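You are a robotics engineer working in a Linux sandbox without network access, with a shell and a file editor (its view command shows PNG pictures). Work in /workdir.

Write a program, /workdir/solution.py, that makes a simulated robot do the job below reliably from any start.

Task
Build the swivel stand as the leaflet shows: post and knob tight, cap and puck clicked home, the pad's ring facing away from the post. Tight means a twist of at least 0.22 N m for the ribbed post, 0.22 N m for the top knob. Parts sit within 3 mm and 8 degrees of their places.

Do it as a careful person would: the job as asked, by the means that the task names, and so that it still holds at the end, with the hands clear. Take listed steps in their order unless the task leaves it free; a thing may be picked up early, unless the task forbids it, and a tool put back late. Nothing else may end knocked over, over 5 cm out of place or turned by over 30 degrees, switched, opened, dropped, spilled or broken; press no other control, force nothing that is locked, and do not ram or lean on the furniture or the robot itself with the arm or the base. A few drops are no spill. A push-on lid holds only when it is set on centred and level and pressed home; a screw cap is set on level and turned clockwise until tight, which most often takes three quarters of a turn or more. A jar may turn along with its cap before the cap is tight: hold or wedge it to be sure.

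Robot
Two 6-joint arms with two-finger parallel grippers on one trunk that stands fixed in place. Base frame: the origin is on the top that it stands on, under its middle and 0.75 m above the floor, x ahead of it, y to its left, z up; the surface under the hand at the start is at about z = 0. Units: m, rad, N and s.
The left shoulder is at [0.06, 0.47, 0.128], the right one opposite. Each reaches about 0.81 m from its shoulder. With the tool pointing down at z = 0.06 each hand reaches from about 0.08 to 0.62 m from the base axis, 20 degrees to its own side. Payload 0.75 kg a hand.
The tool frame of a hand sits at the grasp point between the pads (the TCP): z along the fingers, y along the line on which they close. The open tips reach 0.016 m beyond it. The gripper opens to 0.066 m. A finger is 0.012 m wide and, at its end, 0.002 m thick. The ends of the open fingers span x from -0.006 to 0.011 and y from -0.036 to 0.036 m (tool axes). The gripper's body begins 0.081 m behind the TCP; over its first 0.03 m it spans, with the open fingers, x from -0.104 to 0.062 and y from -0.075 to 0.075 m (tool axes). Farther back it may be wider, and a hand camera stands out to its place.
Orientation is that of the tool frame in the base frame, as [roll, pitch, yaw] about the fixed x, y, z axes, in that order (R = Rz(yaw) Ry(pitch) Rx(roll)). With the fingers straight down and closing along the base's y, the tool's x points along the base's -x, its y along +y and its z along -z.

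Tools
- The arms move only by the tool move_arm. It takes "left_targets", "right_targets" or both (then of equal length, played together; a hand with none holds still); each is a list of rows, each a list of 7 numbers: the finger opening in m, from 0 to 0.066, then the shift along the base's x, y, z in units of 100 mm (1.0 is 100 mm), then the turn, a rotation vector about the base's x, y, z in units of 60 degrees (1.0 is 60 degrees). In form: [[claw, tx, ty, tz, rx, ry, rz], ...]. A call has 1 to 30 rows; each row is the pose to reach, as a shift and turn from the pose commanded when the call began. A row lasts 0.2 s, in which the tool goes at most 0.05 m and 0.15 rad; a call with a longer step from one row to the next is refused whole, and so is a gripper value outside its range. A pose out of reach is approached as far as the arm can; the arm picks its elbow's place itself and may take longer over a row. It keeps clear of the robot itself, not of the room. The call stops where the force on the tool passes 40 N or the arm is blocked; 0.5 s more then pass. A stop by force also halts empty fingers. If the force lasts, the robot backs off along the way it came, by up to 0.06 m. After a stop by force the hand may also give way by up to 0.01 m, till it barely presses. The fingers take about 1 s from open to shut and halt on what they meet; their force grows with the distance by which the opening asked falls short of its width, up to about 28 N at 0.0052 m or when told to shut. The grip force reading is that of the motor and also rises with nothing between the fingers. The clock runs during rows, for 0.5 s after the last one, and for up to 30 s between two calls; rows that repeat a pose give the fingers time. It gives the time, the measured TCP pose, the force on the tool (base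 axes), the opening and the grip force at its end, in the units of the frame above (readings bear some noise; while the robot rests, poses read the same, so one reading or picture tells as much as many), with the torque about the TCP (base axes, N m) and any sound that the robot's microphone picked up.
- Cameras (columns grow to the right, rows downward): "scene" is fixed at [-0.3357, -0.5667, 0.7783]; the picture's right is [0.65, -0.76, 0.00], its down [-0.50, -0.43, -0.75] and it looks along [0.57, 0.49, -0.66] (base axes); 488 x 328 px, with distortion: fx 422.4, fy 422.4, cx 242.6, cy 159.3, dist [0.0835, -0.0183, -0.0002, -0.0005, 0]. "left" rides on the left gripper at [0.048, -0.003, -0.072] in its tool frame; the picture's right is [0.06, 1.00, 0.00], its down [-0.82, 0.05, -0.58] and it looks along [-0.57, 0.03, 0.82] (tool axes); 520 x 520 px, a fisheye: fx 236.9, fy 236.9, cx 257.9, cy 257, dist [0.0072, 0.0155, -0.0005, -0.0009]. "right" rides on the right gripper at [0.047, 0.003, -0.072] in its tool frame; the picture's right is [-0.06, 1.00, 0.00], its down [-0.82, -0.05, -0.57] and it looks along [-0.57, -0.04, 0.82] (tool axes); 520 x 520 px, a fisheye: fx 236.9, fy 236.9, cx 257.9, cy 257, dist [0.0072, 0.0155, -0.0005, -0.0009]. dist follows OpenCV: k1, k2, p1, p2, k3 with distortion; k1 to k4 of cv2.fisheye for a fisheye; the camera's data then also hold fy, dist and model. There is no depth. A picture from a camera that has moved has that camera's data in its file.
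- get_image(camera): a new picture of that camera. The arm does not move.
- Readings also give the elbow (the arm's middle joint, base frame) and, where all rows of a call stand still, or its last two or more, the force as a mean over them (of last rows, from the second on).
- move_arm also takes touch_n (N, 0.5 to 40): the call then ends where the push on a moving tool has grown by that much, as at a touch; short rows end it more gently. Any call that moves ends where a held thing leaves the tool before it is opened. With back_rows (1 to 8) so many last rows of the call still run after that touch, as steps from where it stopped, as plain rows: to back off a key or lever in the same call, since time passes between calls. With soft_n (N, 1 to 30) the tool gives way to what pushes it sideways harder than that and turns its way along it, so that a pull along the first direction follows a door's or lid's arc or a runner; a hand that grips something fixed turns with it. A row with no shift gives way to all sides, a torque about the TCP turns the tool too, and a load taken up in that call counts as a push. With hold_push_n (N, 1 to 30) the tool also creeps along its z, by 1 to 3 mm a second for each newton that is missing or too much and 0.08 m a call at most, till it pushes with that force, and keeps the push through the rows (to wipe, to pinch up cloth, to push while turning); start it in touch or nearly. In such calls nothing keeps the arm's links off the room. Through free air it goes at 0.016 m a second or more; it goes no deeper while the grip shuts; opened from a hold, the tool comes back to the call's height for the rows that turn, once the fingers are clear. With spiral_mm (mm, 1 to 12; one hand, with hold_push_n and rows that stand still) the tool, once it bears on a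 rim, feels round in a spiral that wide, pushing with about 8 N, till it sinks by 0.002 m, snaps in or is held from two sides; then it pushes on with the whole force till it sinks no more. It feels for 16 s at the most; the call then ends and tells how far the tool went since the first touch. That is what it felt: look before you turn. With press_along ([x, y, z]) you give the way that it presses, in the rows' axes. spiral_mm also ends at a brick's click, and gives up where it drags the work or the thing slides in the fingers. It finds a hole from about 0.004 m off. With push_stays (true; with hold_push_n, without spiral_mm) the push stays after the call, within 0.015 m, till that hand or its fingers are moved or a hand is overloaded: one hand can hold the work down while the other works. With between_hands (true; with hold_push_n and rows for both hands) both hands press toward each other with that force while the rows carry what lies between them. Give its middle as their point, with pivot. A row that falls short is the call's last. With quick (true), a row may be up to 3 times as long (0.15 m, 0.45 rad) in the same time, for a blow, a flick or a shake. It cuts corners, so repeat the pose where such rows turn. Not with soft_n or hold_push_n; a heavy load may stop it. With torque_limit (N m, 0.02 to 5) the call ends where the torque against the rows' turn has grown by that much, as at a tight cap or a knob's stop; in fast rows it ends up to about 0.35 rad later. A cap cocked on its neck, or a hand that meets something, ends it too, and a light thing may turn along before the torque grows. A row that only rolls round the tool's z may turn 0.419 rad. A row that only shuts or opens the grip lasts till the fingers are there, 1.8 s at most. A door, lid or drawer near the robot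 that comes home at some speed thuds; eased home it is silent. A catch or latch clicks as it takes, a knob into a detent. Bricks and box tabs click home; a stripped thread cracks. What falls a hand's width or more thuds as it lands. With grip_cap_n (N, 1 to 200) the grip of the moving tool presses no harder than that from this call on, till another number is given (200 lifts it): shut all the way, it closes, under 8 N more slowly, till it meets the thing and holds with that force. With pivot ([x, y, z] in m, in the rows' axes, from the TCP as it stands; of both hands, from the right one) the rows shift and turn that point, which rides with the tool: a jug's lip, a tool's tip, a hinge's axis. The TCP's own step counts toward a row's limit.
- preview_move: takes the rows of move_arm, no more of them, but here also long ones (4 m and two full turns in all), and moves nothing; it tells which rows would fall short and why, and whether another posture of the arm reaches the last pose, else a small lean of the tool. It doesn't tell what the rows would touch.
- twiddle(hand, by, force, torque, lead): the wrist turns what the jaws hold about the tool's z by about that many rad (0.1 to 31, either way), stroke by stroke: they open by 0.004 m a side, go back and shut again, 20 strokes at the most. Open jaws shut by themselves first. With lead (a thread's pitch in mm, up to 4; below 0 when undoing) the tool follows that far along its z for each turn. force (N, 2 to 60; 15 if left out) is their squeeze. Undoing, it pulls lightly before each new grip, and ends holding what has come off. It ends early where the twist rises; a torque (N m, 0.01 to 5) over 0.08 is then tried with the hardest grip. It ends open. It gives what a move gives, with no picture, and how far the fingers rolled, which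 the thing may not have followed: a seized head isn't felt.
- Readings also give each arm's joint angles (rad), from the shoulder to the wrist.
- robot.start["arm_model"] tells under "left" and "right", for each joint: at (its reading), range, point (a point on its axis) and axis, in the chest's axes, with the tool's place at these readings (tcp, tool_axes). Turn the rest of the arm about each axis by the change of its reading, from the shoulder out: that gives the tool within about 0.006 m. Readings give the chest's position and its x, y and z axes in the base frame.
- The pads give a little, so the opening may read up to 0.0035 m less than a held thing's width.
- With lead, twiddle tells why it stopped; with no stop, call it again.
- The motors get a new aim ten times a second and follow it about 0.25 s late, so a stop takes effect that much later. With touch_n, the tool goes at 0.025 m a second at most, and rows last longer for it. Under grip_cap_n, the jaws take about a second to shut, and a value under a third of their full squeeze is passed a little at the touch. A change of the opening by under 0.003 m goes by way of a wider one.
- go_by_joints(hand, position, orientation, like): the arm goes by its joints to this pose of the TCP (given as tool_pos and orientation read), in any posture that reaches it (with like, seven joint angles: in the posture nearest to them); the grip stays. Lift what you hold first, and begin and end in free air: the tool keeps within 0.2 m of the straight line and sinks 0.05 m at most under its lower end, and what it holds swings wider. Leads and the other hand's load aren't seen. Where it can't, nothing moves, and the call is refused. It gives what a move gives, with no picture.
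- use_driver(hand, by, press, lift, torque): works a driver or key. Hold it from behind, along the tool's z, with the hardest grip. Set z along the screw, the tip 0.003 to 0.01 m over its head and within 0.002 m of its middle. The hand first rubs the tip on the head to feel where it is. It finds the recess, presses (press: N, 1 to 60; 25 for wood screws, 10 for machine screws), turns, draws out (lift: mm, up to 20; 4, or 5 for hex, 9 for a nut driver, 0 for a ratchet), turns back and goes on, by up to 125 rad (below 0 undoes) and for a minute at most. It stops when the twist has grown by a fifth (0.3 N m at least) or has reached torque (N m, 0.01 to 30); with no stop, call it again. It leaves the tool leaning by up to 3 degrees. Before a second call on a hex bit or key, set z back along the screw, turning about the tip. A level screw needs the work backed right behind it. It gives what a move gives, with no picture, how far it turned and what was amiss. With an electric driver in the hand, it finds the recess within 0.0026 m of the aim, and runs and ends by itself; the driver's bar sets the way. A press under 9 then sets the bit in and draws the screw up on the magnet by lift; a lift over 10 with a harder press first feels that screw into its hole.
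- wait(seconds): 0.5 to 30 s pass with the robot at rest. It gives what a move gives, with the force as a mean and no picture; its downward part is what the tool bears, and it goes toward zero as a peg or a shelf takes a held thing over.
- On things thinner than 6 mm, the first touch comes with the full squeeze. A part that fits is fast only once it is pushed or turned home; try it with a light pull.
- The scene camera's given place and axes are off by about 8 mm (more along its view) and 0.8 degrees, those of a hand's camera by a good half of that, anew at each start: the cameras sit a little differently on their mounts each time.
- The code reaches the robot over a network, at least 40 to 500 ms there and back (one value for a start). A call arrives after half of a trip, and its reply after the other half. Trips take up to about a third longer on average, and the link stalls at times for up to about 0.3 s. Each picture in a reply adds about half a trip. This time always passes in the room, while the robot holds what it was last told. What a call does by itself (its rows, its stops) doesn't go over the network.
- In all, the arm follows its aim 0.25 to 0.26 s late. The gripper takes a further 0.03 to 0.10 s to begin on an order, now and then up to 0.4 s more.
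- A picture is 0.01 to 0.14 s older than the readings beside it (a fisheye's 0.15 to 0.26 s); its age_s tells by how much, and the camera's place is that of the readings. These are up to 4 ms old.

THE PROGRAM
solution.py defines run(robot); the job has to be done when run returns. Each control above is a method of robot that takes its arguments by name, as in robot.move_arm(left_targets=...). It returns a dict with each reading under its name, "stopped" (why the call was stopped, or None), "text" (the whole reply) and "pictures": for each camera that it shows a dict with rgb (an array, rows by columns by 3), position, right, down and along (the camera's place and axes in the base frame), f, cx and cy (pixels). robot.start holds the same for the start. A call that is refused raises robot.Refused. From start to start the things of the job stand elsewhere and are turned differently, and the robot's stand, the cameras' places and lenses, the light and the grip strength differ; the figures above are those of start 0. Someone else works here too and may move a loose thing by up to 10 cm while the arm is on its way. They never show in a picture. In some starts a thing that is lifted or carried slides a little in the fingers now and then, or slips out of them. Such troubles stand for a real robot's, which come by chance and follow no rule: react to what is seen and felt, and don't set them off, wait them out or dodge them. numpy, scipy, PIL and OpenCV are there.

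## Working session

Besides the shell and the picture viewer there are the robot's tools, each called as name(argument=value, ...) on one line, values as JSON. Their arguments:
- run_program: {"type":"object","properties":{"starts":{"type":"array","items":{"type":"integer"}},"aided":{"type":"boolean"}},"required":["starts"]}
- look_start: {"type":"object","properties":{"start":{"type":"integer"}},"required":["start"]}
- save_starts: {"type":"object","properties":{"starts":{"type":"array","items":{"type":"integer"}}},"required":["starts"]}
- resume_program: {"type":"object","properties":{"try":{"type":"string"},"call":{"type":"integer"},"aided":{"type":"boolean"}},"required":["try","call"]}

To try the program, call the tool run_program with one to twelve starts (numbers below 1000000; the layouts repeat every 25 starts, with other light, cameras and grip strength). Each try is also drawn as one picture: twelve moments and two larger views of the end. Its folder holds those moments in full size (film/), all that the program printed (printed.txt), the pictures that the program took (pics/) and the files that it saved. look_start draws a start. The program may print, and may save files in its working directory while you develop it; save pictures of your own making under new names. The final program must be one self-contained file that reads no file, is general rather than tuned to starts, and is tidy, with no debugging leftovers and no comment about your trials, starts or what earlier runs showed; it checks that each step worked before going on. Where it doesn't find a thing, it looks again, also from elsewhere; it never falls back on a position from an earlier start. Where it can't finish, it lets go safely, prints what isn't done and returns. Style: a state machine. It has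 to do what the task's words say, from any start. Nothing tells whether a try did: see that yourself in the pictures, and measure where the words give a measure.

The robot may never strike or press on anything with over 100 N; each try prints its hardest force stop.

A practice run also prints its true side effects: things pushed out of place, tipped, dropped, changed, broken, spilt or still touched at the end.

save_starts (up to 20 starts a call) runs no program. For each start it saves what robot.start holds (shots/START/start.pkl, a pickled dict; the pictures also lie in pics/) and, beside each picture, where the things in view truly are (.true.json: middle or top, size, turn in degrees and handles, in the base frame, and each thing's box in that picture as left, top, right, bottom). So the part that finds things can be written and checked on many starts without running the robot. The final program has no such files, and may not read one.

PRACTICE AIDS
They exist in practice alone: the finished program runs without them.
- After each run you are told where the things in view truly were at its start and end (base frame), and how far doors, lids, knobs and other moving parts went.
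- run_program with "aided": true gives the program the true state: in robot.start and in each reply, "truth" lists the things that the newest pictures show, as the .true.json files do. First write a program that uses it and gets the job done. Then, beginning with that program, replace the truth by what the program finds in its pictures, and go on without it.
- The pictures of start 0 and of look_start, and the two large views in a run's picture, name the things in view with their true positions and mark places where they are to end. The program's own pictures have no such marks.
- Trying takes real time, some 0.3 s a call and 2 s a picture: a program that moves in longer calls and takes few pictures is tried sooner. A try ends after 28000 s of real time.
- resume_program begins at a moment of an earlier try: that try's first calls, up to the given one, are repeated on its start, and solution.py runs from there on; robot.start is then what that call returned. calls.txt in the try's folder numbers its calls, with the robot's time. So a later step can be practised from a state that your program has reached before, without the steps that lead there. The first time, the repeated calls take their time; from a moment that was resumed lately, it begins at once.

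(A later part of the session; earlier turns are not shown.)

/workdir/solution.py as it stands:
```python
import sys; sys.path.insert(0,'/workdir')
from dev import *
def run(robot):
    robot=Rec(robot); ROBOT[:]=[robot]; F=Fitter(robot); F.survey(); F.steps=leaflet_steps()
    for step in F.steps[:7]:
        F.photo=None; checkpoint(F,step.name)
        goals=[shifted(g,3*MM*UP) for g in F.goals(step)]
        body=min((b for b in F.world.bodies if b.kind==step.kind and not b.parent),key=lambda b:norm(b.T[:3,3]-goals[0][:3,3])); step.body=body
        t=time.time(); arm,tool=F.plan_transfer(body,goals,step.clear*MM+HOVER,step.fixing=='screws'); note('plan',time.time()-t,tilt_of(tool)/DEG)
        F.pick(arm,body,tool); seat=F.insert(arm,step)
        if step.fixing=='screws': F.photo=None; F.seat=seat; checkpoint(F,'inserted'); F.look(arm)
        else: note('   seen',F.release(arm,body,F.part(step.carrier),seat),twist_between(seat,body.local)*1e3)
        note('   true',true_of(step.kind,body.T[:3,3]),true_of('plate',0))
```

```bash
cd /workdir; for d in runs/010*; do echo $d; cut -c1-170 $d/notes.txt; done
```

```text
runs/010_start0
[37] CHECKPOINT slug 1
[37] plan 0.275 0.0
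[45] pick slug left width 0.026 off [ 0.27  0.29  0.45 -0.9  -8.29 -3.23]
[47]    in hand 0.555 [ 0.83 -0.03  0.51 -1.75 -5.97 -0.  ]
[49]    hover 0.852 0.764 [ 2.52 -2.22 19.79]
[57]    peck [-0.67  3.38  5.63] [-0.95  0.63  0.69] [0.86 0.43 1.06] entry 3.5 0.726 0.707
[60]    seen 0.616 [ 0.32 -0.79  0.53  8.32 -2.81  0.04]
[60]    true ([0.167, 0.191, 0.015], [0.008, 0.022], -24.0, 0) ([0.176, 0.155, 0.03], [0.0, 0.06], -30.0, 0)
[60] CHECKPOINT slug 2
[60] plan 0.271 0.0
[68] pick slug left width 0.027 off [-0.65 -0.89 -0.92 10.42 -4.16 -2.04]
[70]    in hand 0.483 [ 0.14  0.07 -0.86  1.09 -7.55  0.  ]
[72]    hover 0.73 0.729 [-1.37 -1.13 19.95]
[78]    peck [0.26 0.33 6.85] [-0.97  0.82  0.28] [0.35 0.25 0.62] entry 3.5 0.596 0.692
[81]    seen 0.781 [-0.16 -0.08  0.33  2.21 -4.25 -0.06]
[81]    true ([0.14, 0.144, 0.015], [0.008, 0.022], 152.0, 0) ([0.176, 0.155, 0.03], [0.0, 0.06], -30.0, 0)
[81] CHECKPOINT slug 3
[81] plan 0.352 0.0
[89] pick slug left width 0.027 off [ 1.51 -0.17  2.95  2.17 -1.4   0.71]
[91]    in hand 0.734 [  1.47   0.05   2.73  -0.79 -18.85  -0.02]
[93]    hover 0.706 0.755 [ 2.26 -3.52 23.34]
[101]    peck [1.21 1.14 6.83] [-1.02  0.39  0.38] [0.46 0.46 0.86] entry 3.5 0.856 0.616
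[104]    seen 0.567 [ 0.19 -0.42  0.37  4.04  0.12  0.05]
[104]    true ([0.187, 0.118, 0.015], [0.008, 0.022], -19.0, 0) ([0.176, 0.154, 0.03], [0.0, 0.06], -30.0, 0)
[104] CHECKPOINT slug 4
[104] plan 0.248 0.0
[112] pick slug left width 0.027 off [ 0.48  0.15 -0.46  3.97 -5.18 -0.63]
[114]    in hand 0.663 [  1.11   0.05  -0.54   0.52 -18.54   0.  ]
[116]    hover 0.025 0.741 [ 3.08 -3.93 25.85]
[124]    peck [-1.    1.31  6.08] [ 0.27 -0.73  0.77] [ 0.68 -0.46  1.02] entry 3.5 0.446 0.685
[127]    seen 0.657 [ -0.19  -0.57   0.82 -11.93   0.87  -0.02]
[127]    true ([0.214, 0.164, 0.015], [0.008, 0.022], 117.0, 0) ([0.176, 0.155, 0.03], [0.0, 0.06], -30.0, 0)
[127] CHECKPOINT cover
[127] plan 0.086 0.0
[132] pick cover left width 0.039 off [-0.95 -0.54 -1.01  1.   -2.36  2.44]
[134]    in hand 0.706 [ -3.63  -0.13  -0.74   7.27 -87.15   0.12]
[136]    hover 0.218 None [ 0.76  2.09 67.86]
[143]    peck [ 0.27 -0.14 28.81] [-0.79  0.69 15.42] [ 0.54 -0.61 15.54] entry 25 0.782 0.43
[144]    down [-1.06 -0.77  0.39]
[147]    seen 0.901 [-0.32 -0.58  0.04 -0.76 11.72 -0.12]
[147]    true ([0.177, 0.154, 0.022], [0.005, 0.039], 46.0, 0) ([0.176, 0.155, 0.03], [0.0, 0.06], -30.0, 0)
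[147] CHECKPOINT trim ring
[147] plan 0.453 0.0
[152] pick trim left width 0.039 off [ 0.75  0.46 -0.08 -5.37 -0.78  2.98]
[154]    in hand 0.892 [  0.87  -0.02  -0.11  -2.74 -14.49  -0.12]
[156]    hover 0.631 None [ 3.49  1.54 39.73]
[160]    peck [ 0.09 -0.2  12.54] [-1.47 -0.82  0.92] [-0.23 -0.71  1.18] entry 7 0.586 0.499
[161]    down [-1.77 -0.98  0.33]
[164]    seen 0.401 [ -0.92  -0.36   0.56 -15.34   9.13   0.09]
[164]    true ([0.177, 0.154, 0.043], [0.039, 0.047], -2.0, 0) ([0.176, 0.154, 0.03], [0.0, 0.06], -30.0, 0)
[164] CHECKPOINT post
[164] plan 0.139 0.0
[170] pick post left width 0.038 off [ 0.32 -0.15  0.77  1.44 -5.71 -4.01]
[172]    in hand 0.64 [ 0.87 -0.    0.85  2.31 -6.34  0.1 ]
[174]    hover 0.628 None [ 0.37 -0.55 29.25]
[182]    peck [ 1.01  0.52 18.05] [-1.2   0.69  5.15] [-0.24  0.65  5.35] entry 14 0.539 None
[183]    down [-1.18  0.08  4.74]
[183] CHECKPOINT inserted
[184]    true ([0.177, 0.155, 0.093], [0.051, 0.136], 0.0, 0) ([0.176, 0.155, 0.03], [0.0, 0.06], -30.0, 0)
runs/010_start13
[37] CHECKPOINT slug 1
[37] plan 0.092 0.0
[42] pick slug left width 0.027 off [ 0.1  -0.45 -0.86  6.24 -0.07 14.32]
[44]    in hand 0.546 [-0.4   0.13 -0.91 -3.59  6.75  0.03]
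[46]    hover 0.879 0.743 [-0.86  0.78 16.19]
[53]    peck [-0.34 -0.48  7.7 ] [ 0.68 -0.39  1.16] [0.21 0.01 1.06] entry 3.5 0.75 0.683
[56]    seen 0.894 [ 0.06 -0.33  0.65 -9.1   4.48  0.03]
[56]    true ([0.249, 0.117, 0.015], [0.008, 0.022], -85.0, 0) ([0.256, 0.08, 0.03], [0.0, 0.06], 56.0, 0)
[56] CHECKPOINT slug 2
[56] plan 0.749 0.0
[64] pick slug right width 0.026 off [ 0.24  0.05 -1.   -6.72 -0.37 -5.9 ]
[66]    in hand 0.488 [ 0.97 -0.06 -0.94  0.96 -4.17 -0.  ]
[68]    hover 0.811 0.71 [-5.8   1.44 16.33]
[76]    peck [ 2.82 -0.88  6.43] [-0.23 -0.34  1.99] [-0.31  0.77  2.02] entry 3.5 0.444 0.697
[80]    peck [0.25 0.39 7.47] [0.07 0.71 1.09] [-0.3   0.96  1.11] entry 3.5 0.492 0.675
[83]    seen 0.638 [  0.56   0.27   0.43  -2.61 -12.09   0.16]
[83]    true ([0.219, 0.074, 0.015], [0.008, 0.022], -151.0, 0) ([0.257, 0.081, 0.03], [0.0, 0.06], 56.0, 0)
[83] CHECKPOINT slug 3
[83] plan 0.297 10.0
[88] pick slug right width 0.026 off [ 0.22  0.21 -1.12  4.5   6.73 -4.62]
[90]    in hand 0.506 [ 0.39 -0.06 -1.14  2.26  2.   -0.41]
[92]    hover 0.975 0.662 [-1.7   1.44 19.32]
[98]    peck [-0.57  0.06  7.23] [0.06 0.02 4.8 ] [-0.55  0.79  4.63] entry 3.5 0.615 0.66
[103]    peck [-0.05  0.38  7.83] [1.32 1.01 5.31] [0.27 1.61 5.1 ] entry 3.5 0.639 0.699
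[108]    peck [-0.03  0.33  7.67] [0.73 2.43 5.5 ] [-0.49  3.06  5.51] entry 3.5 0.646 0.676
[111]    peck [-0.21  0.5   7.65] [0.54 2.62 5.43] [-0.57  3.28  5.55] entry 3.5 0.646 0.663
[115]    peck [ 0.55 -0.13  7.38] [0.33 2.83 5.88] [-0.68  3.37  5.73] entry 3.5 0.714 0.681
[122]    peck [-0.1  -0.14  6.53] [0.71 1.87 5.47] [-0.3   2.59  5.62] entry 3.5 0.646 0.669
[125]    peck [0.02 0.38 7.39] [0.9  1.69 5.5 ] [-0.19  2.45  5.34] entry 3.5 0.639 0.681
[128]    peck [ 0.13 -0.52  7.17] [ 0.97 -0.9   3.16] [-0.13 -0.16  2.84] entry 3.5 0.489 0.698
runs/010_start5
[37] CHECKPOINT slug 1
[37] plan 0.251 0.0
[42] pick slug left width 0.026 off [-0.25  1.2  -0.67 -1.07 -2.2  -0.65]
[44]    in hand 0.509 [ 0.69 -0.12 -0.53  2.53 -4.98 -0.01]
[46]    hover 0.889 0.795 [ 1.58 -0.3  21.52]
[53]    peck [ 0.15 -0.17  7.51] [-1.08  0.54  0.8 ] [ 0.54 -0.08  1.02] entry 3.5 0.824 0.723
[56]    seen 0.77 [ 0.61 -0.6   0.54 -1.88  8.36  0.02]
[56]    true ([0.221, 0.189, 0.015], [0.008, 0.022], -56.0, 0) ([0.202, 0.156, 0.03], [0.0, 0.06], -74.0, 0)
[56] CHECKPOINT slug 2
[56] plan 0.248 0.0
[61] pick slug left width 0.027 off [-0.01 -0.27 -0.73  2.82 -2.7   1.01]
[63]    in hand 0.538 [ 0.75 -0.03 -0.66 -0.24 -7.11 -0.01]
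[65]    hover 0.93 0.758 [ 1.09 -0.23 20.11]
[72]    peck [-0.34 -0.12  6.81] [-1.25  0.53  2.18] [0.2  0.16 2.58] entry 3.5 0.566 0.714
[77]    peck [ 0.35 -0.34  7.69] [-0.55 -0.72  2.16] [ 0.62 -0.62  2.46] entry 3.5 0.601 0.701
[82]    peck [ 0.04 -0.4   6.98] [-0.32 -0.51  2.06] [ 0.51 -0.35  2.45] entry 3.5 0.561 0.717
[87]    peck [0.48 0.09 7.02] [-0.66 -0.65  1.96] [ 0.38 -0.32  2.35] entry 3.5 0.628 0.704
[90]    peck [-0.39 -0.06  7.66] [-0.39 -0.32  2.36] [ 0.6  -0.39  2.47] entry 3.5 0.603 0.706
[95]    peck [ 0.04 -0.37  9.01] [-0.03 -0.72  2.29] [ 0.94 -0.83  2.61] entry 3.5 0.556 0.712
[101]    peck [0.32 0.12 6.88] [-0.33 -0.95  2.47] [ 0.78 -0.65  2.58] entry 3.5 0.547 0.701
[104]    peck [-0.29  0.22  7.25] [-0.25 -0.56  2.34] [ 0.75 -0.51  2.49] entry 3.5 0.587 0.708
```

```bash
cd /workdir && ls && wc -l src/*.py dev.py solution.py && cat src/a_base.py src/b_shapes.py
```

```text
__pycache__
dev.py
explib.py
geo.py
kin.py
pics
runs
shots
solution.py
src
start0
tmp
  155 src/a_base.py
  144 src/b_shapes.py
  242 src/c_vision.py
  169 src/d_arm.py
  142 src/e_world.py
  131 src/f_find.py
  164 src/g_plan.py
  176 src/h_task.py
  110 dev.py
   13 solution.py
 1446 total
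import itertools
from dataclasses import dataclass, field, replace
from functools import cached_property, lru_cache

import cv2
import numpy as np
from scipy.optimize import linear_sum_assignment
from scipy.spatial.transform import Rotation

MM = 1e-3
DEG = np.pi / 180
HANDS = ("left", "right")
OPEN = 0.066
UP = np.array([0.0, 0.0, 1.0])
DOWN = np.diag([-1.0, 1.0, -1.0])


# ---------------------------------------------------------------- poses

def rx(a):
    c, s = np.cos(a), np.sin(a)
    return np.array([[1.0, 0, 0], [0, c, -s], [0, s, c]])


def ry(a):
    c, s = np.cos(a), np.sin(a)
    return np.array([[c, 0, s], [0, 1.0, 0], [-s, 0, c]])


def rz(a):
    c, s = np.cos(a), np.sin(a)
    return np.array([[c, -s, 0], [s, c, 0], [0, 0, 1.0]])


def turn(vector):
    return cv2.Rodrigues(np.array(vector, float))[0]


def turn_vector(R):
    return Rotation.from_matrix(R).as_rotvec()


def pose(p=(0, 0, 0), R=None):
    T = np.eye(4)
    T[:3, 3] = p
    if R is not None:
        T[:3, :3] = R
    return T


def inverse(T):
    return pose(-T[:3, 3] @ T[:3, :3], T[:3, :3].T)


def apply(T, points):
    return np.asarray(points) @ T[:3, :3].T + T[:3, 3]


def shifted(T, shift):
    return pose(T[:3, 3] + shift, T[:3, :3])


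def nudged(T, twist):
    """T shifted by twist[:3] and turned about its own origin by twist[3:], in base axes."""
    return pose(T[:3, 3] + twist[:3], turn(twist[3:]) @ T[:3, :3])


def twist_between(A, B):
    """The twist that nudges A onto B."""
    return np.r_[B[:3, 3] - A[:3, 3], turn_vector(B[:3, :3] @ A[:3, :3].T)]


def skew(v):
    return np.array([[0.0, -v[2], v[1]], [v[2], 0, -v[0]], [-v[1], v[0], 0]])


def adjoint(T):
    """Turns a twist in the frame T into one about the base's origin."""
    A = np.kron(np.eye(2), T[:3, :3])
    A[:3, 3:] = skew(T[:3, 3]) @ T[:3, :3]
    return A


def yaw_of(T):
    return np.arctan2(T[1, 0] - T[0, 1], T[0, 0] + T[1, 1])


def tilt_of(T):
    return np.arccos(min(1.0, abs(T[2, 2])))


def wrap(a, period=2 * np.pi):
    return (a + period / 2) % period - period / 2


def norm(v):
    return np.sqrt((np.asarray(v) ** 2).sum(-1))


def unit(v):
    return v / np.maximum(norm(v), 1e-12)[..., None]


def cross(a, b):
    return a[..., [1, 2, 0]] * b[..., [2, 0, 1]] - a[..., [2, 0, 1]] * b[..., [1, 2, 0]]


# ---------------------------------------------------------------- kinematics

SIDE = {"left": -1.0, "right": 1.0}
SHOULDER = {"left": np.array([0.06, 0.47, 0.128]), "right": np.array([0.06, -0.47, 0.128])}
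UPPER_ARM, FOREARM, WRIST_TO_TCP, ELBOW_SET = 0.30588, 0.3, 0.19974, 0.1959
JOINT_MIN = np.array([-2.9, -1.7, 0.42, -1.5, 0.4, -2.97])
JOINT_MAX = np.array([2.9, 1.17, 3.02, 1.5, 2.14, 2.97])


def joint_axes(hand, q):
    """The tool pose, and each joint's axis and a point on it."""
    s, shoulder = SIDE[hand], SHOULDER[hand]
    waist = rz(s * q[0])
    elbow = shoulder + (waist @ ry(q[1] + ELBOW_SET))[:, 2] * UPPER_ARM
    forearm = waist @ ry(q[1] + q[2]) @ rz(s * q[3])
    wrist = elbow + forearm[:, 2] * FOREARM
    R = forearm @ ry(q[4]) @ rz(s * q[5])
    axes = np.array([s * UP, waist[:, 1], waist[:, 1], s * forearm[:, 2], forearm[:, 1], s * R[:, 2]])
    return pose(wrist + R[:, 2] * WRIST_TO_TCP, R), axes, np.array([shoulder] * 2 + [elbow] + [wrist] * 3)


def forward(hand, q):
    return joint_axes(hand, q)[0]


def jacobian(hand, q):
    T, axes, points = joint_axes(hand, q)
    return np.vstack([cross(axes, T[:3, 3] - points).T, axes.T])


def joints_for(hand, T):
    """Elbow-up joint angles; the elbow is straight where T is too far away."""
    s = SIDE[hand]
    wrist = T[:3, 3] - T[:3, 2] * WRIST_TO_TCP - SHOULDER[hand]
    heading = np.arctan2(wrist[1], wrist[0])
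    span = np.clip(norm(wrist), 0.02, UPPER_ARM + FOREARM - 1e-6)
    slope = np.arctan2(norm(wrist[:2]), wrist[2])
    upper = slope - np.arccos((UPPER_ARM ** 2 + span ** 2 - FOREARM ** 2) / (2 * UPPER_ARM * span)) - ELBOW_SET
    fore = slope + np.arccos((FOREARM ** 2 + span ** 2 - UPPER_ARM ** 2) / (2 * FOREARM * span))
    M = (rz(heading) @ ry(fore)).T @ T[:3, :3]
    return np.array([s * heading, upper, fore - upper, s * np.arctan2(M[1, 2], M[0, 2]),
                     np.arccos(np.clip(M[2, 2], -1, 1)), s * np.arctan2(M[2, 1], -M[2, 0])])


def joint_margin(hand, T):
    """How far (rad) the tightest joint is from its limit; below zero T is out of reach."""
    q = joints_for(hand, T)
    return min((q - JOINT_MIN).min(), (JOINT_MAX - q).min())


# ---------------------------------------------------------------- shapes of the parts

TABLE, DARK, DARK_SIDE, WHITE, WHITE_SIDE, STEEL, STEEL_SIDE, RED, RED_SIDE, CREAM, CREAM_SIDE = range(11)
# Colours relative to that of the table top.
COLOURS = np.array([[0.85, 0.85, 0.85], [0.45, 0.32, 0.27], [0.15, 0.13, 0.12], [1.9, 1.35, 1.1],
                    [1.0, 0.75, 0.6], [1.25, 0.89, 0.74], [0.7, 0.65, 0.62], [1.4, 0.25, 0.2],
                    [0.7, 0.15, 0.13], [1.6, 1.1, 0.85], [1.2, 0.85, 0.7]])
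OCTAGON = np.array([[1, 0], [0, 1], [0.70711, 0.70711], [0.70711, -0.70711]])


@dataclass(eq=False)
class Solid:
    """A rounded rectangle (a circle if half equals corner) drawn out along z, maybe with a hole."""
    half: np.ndarray
    corner: float
    low: float
    high: float
    paint: int
    frame: np.ndarray
    hole: "Solid" = None
    outlines: str = "top foot sides"

    def span(self, origin, rays):
        """Where rays (own frame) enter and leave, and whether they enter by an end face."""
        rays = np.where(abs(rays) < 1e-9, 1e-9, rays)
        a, b = (self.low - origin[2]) / rays[:, 2], (self.high - origin[2]) / rays[:, 2]
        if self.half.max() <= self.corner:
            square = rays[:, 0] ** 2 + rays[:, 1] ** 2
            middle = -(rays[:, :2] @ origin[:2]) / square
            under = middle ** 2 - (origin[:2] @ origin[:2] - self.corner ** 2) / square
            chord = np.sign(under) * np.sqrt(abs(under))
            near, far = middle - chord, middle + chord
        else:
            reach = abs(OCTAGON) @ (self.half - self.corner) + self.corner
            speed = rays[:, :2] @ OCTAGON.T + 1e-12
            middle, chord = -(OCTAGON @ origin[:2]) / speed, reach / abs(speed)
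            near, far = (middle - chord).max(1), (middle + chord).min(1)
        ends = np.minimum(a, b)
        return np.maximum(near, ends), np.minimum(far, np.maximum(a, b)), ends > near

    def cast(self, origin, rays):
        """Depth (inf for a miss) and paint of the first surface that each ray meets."""
        near, far, on_end = self.span(origin, rays)
        if self.hole:
            enter, leave, _ = self.hole.span(origin, rays)
            inside = (enter <= near + 1e-7) & (leave > near)
            on_floor = origin[2] + leave * rays[:, 2] < self.hole.low + 1e-6
            near, on_end = np.where(inside, leave + 1e-7, near), np.where(inside, on_floor, on_end)
        return np.where((near < far) & (near > 0), near, np.inf), np.where(on_end, self.paint, self.paint + 1)

    def distance(self, points):
        """Distance of points (own frame) from the surface, below zero inside."""
        d = abs(points[:, :2]) - (self.half - self.corner)
        side = norm(np.maximum(d, 0)) + np.minimum(d.max(1), 0) - self.corner
        end = np.maximum(self.low - points[:, 2], points[:, 2] - self.high)
        return np.hypot(np.maximum(side, 0), np.maximum(end, 0)) + np.minimum(np.maximum(side, end), 0)

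    def rim(self, step):
        """Points round the outline as (corner x, corner y, angle of the normal)."""
        if self.half.max() <= self.corner:
            count = int(np.clip(2 * np.pi * self.corner / step, 12, 110))
            return np.c_[np.zeros((count, 2)), np.arange(count) * 2 * np.pi / count]
        rows = []
        for k, (x, y) in enumerate(((1, 0), (0, 1), (-1, 0), (0, -1))):
            count = int(np.clip(2 * self.half[1 - k % 2] / step, 3, 30))
            rows += [(x or t, y or t, k * np.pi / 2) for t in (2 * np.arange(count) + 1) / count - 1]
        return np.array(rows)

    def marks(self, eye, step):
        """Points on the outlines seen from eye, as rim() plus (share of the height, is upright)."""
        rim, rows = self.rim(step), [np.zeros((0, 5))]
        for name, level in (("foot", 0.0), ("top", 1.0)):
            if name in self.outlines:
                rows.append(np.c_[rim, np.full(len(rim), level), np.zeros(len(rim))])
        if "sides" in self.outlines:
            signs = np.array([[1, 1], [-1, 1], [-1, -1], [1, -1]])
            towards = signs * (self.half - self.corner) - eye[:2]
            ahead = np.arctan2(-eye[1], -eye[0])
            bearing = wrap(np.arctan2(towards[:, 1], towards[:, 0]) - ahead)
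            spread = np.arcsin(np.minimum(1, self.corner / norm(towards)))
            count = int(np.clip((self.high - self.low) * norm(eye[:2]) / norm(eye) / step, 1, 16))
            for side in (1, -1):
                k = np.argmax(side * bearing + spread)
                angle = ahead + bearing[k] + side * (spread[k] + np.pi / 2)
                rows.append(np.array([(*signs[k], angle, (i + 0.5) / count, 1) for i in range(count)]))
        return np.vstack(rows)

    def points(self, marks):
        """Places and tangents of marks in the part's frame."""
        c, s = np.cos(marks[:, 2]), np.sin(marks[:, 2])
        places = np.c_[marks[:, :2] * (self.half - self.corner) + self.corner * np.c_[c, s],
                       self.low + marks[:, 3] * (self.high - self.low)]
        tangents = np.where(marks[:, 4:] > 0, UP, np.c_[-s, c, 0 * c])
        return apply(self.frame, places), tangents @ self.frame[:3, :3].T


def box(half, corner, low, high, paint, at=(0, 0), yaw=0, hole=None, outlines="top foot sides", frame=None):
    """A solid from sizes in mm and degrees; hole is (half, corner, floor)."""
    frame = pose((at[0] * MM, at[1] * MM, 0), rz(yaw * DEG)) if frame is None else frame
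    if hole:
        hole = box(*hole, high, paint, frame=frame, outlines="top foot" if hole[2] <= 0 else "top")
    return Solid(np.array(half) * MM, corner * MM, low * MM, high * MM, paint, frame, hole, outlines)


def disc(radius, low, high, paint, bore=None, floor=None, **more):
    hole = bore and ((bore, bore), bore, low if floor is None else floor)
    return box((radius, radius), radius, low, high, paint, hole=hole, **more)


POCKETS = [38.2 * rz(a * DEG)[:2, 0] for a in (45, 135, 225, 315)]
ROUND_PIN, SQUARE_PIN, LINK_PIN = np.array([36.0, 42.0]), np.array([44.3, -36.0]), np.array([-89.3, 0.0])
SHAPES = {
    "plate": [disc(65.9, 0, 4.2, DARK), disc(61.5, 4.2, 7.6, DARK, outlines="top"),
              disc(10.7, 7.6, 44.8, DARK), disc(3.2, 44.8, 59.4, STEEL)]
             + [disc(16.3, 7.6, 10.8, DARK, bore=15.1, at=at, outlines="top") for at in POCKETS],
    "slug": [disc(13.45, 0, 13.3, STEEL)],
    "cover": [disc(65.4, 0, 19.6, DARK), disc(19.85, 24, 34, DARK, bore=11.4, outlines="top")],
    "trim": [disc(20.8, 0, 7.45, STEEL, bore=11.6)],
    "post": [disc(19.4, 0, 39.5, DARK), disc(8.8, 39.5, 71.6, STEEL), disc(3.3, 71.6, 85.4, STEEL)],
    "glide": [disc(19.45, 0, 7.35, WHITE, bore=9.15)],
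    "collar": [disc(23.8, 0, 17.25, DARK, bore=9.35), disc(4.0, 9.1, 21.8, STEEL, at=ROUND_PIN),
               box((4.9, 4.9), 0.5, 9.1, 24, STEEL, at=SQUARE_PIN), disc(2.7, 24, 32.5, STEEL, at=SQUARE_PIN)]
              + [disc(10.9, 0, 9.1, DARK, at=at) for at in (ROUND_PIN, SQUARE_PIN)]
              + [box((17, 7.9), 0, 0, 9.1, DARK, at=0.65 * at, yaw=np.arctan2(at[1], at[0]) / DEG)
                 for at in (ROUND_PIN, SQUARE_PIN)],
    "knob": [disc(19.0, 0, 17.3, DARK), disc(12.15, 17, 19.75, STEEL, outlines="top")],
    "cradle": [disc(17.85, 16.9, 25.3, DARK, bore=14.3, floor=21.5), disc(10.5, 0, 16.9, DARK)],
    "link": [box((10.6, 10.6), 7.5, 0, 15.2, DARK, hole=((5.05, 5.05), 0, 0)),
             box((44.55, 8.55), 0, 0, 15.2, DARK, at=(-54.55, 0)),
             box((4.2, 4.2), 0.5, 15.2, 25.8, STEEL, at=LINK_PIN)],
    "puck": [disc(13.9, 0, 11.3, WHITE)],
    "cap": [disc(8.7, 0, 10.1, RED)],
    "socket": [box((15.7, 9.8), 2, 0, 35.8, DARK, hole=((6.05, 3.6), 0, 14))],
    "pad": [box((42.3, 50.3), 9.5, -3.5, 3.5, DARK, frame=pose((0, 0, 0.072), rx(np.pi / 2))),
            disc(23.35, 3.4, 3.6, WHITE, bore=19.3, frame=pose((0, 0, 0.0757), rx(np.pi / 2)), outlines="top"),
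            box((5.5, 3.2), 0, 0, 22, DARK)],
}
SHAPES["holder"] = [box((49.5, 21.5), 0, 0, 3, CREAM), box((32, 8.5), 0, 3, 27, CREAM, outlines="")]
SHAPES["pad in holder"] = SHAPES["holder"] + [replace(s, frame=shifted(s.frame, 7 * MM * UP), hole=s.hole and replace(
    s.hole, frame=shifted(s.frame, 7 * MM * UP))) for s in SHAPES["pad"]]
SHAPES["leaflet"] = [box((94, 210), 0, 0, 3, CREAM),
                     box((2, 210), 0, 0, 303, CREAM, frame=pose((-0.09, 0, 0), ry(28.5 * DEG)), outlines="")]
```

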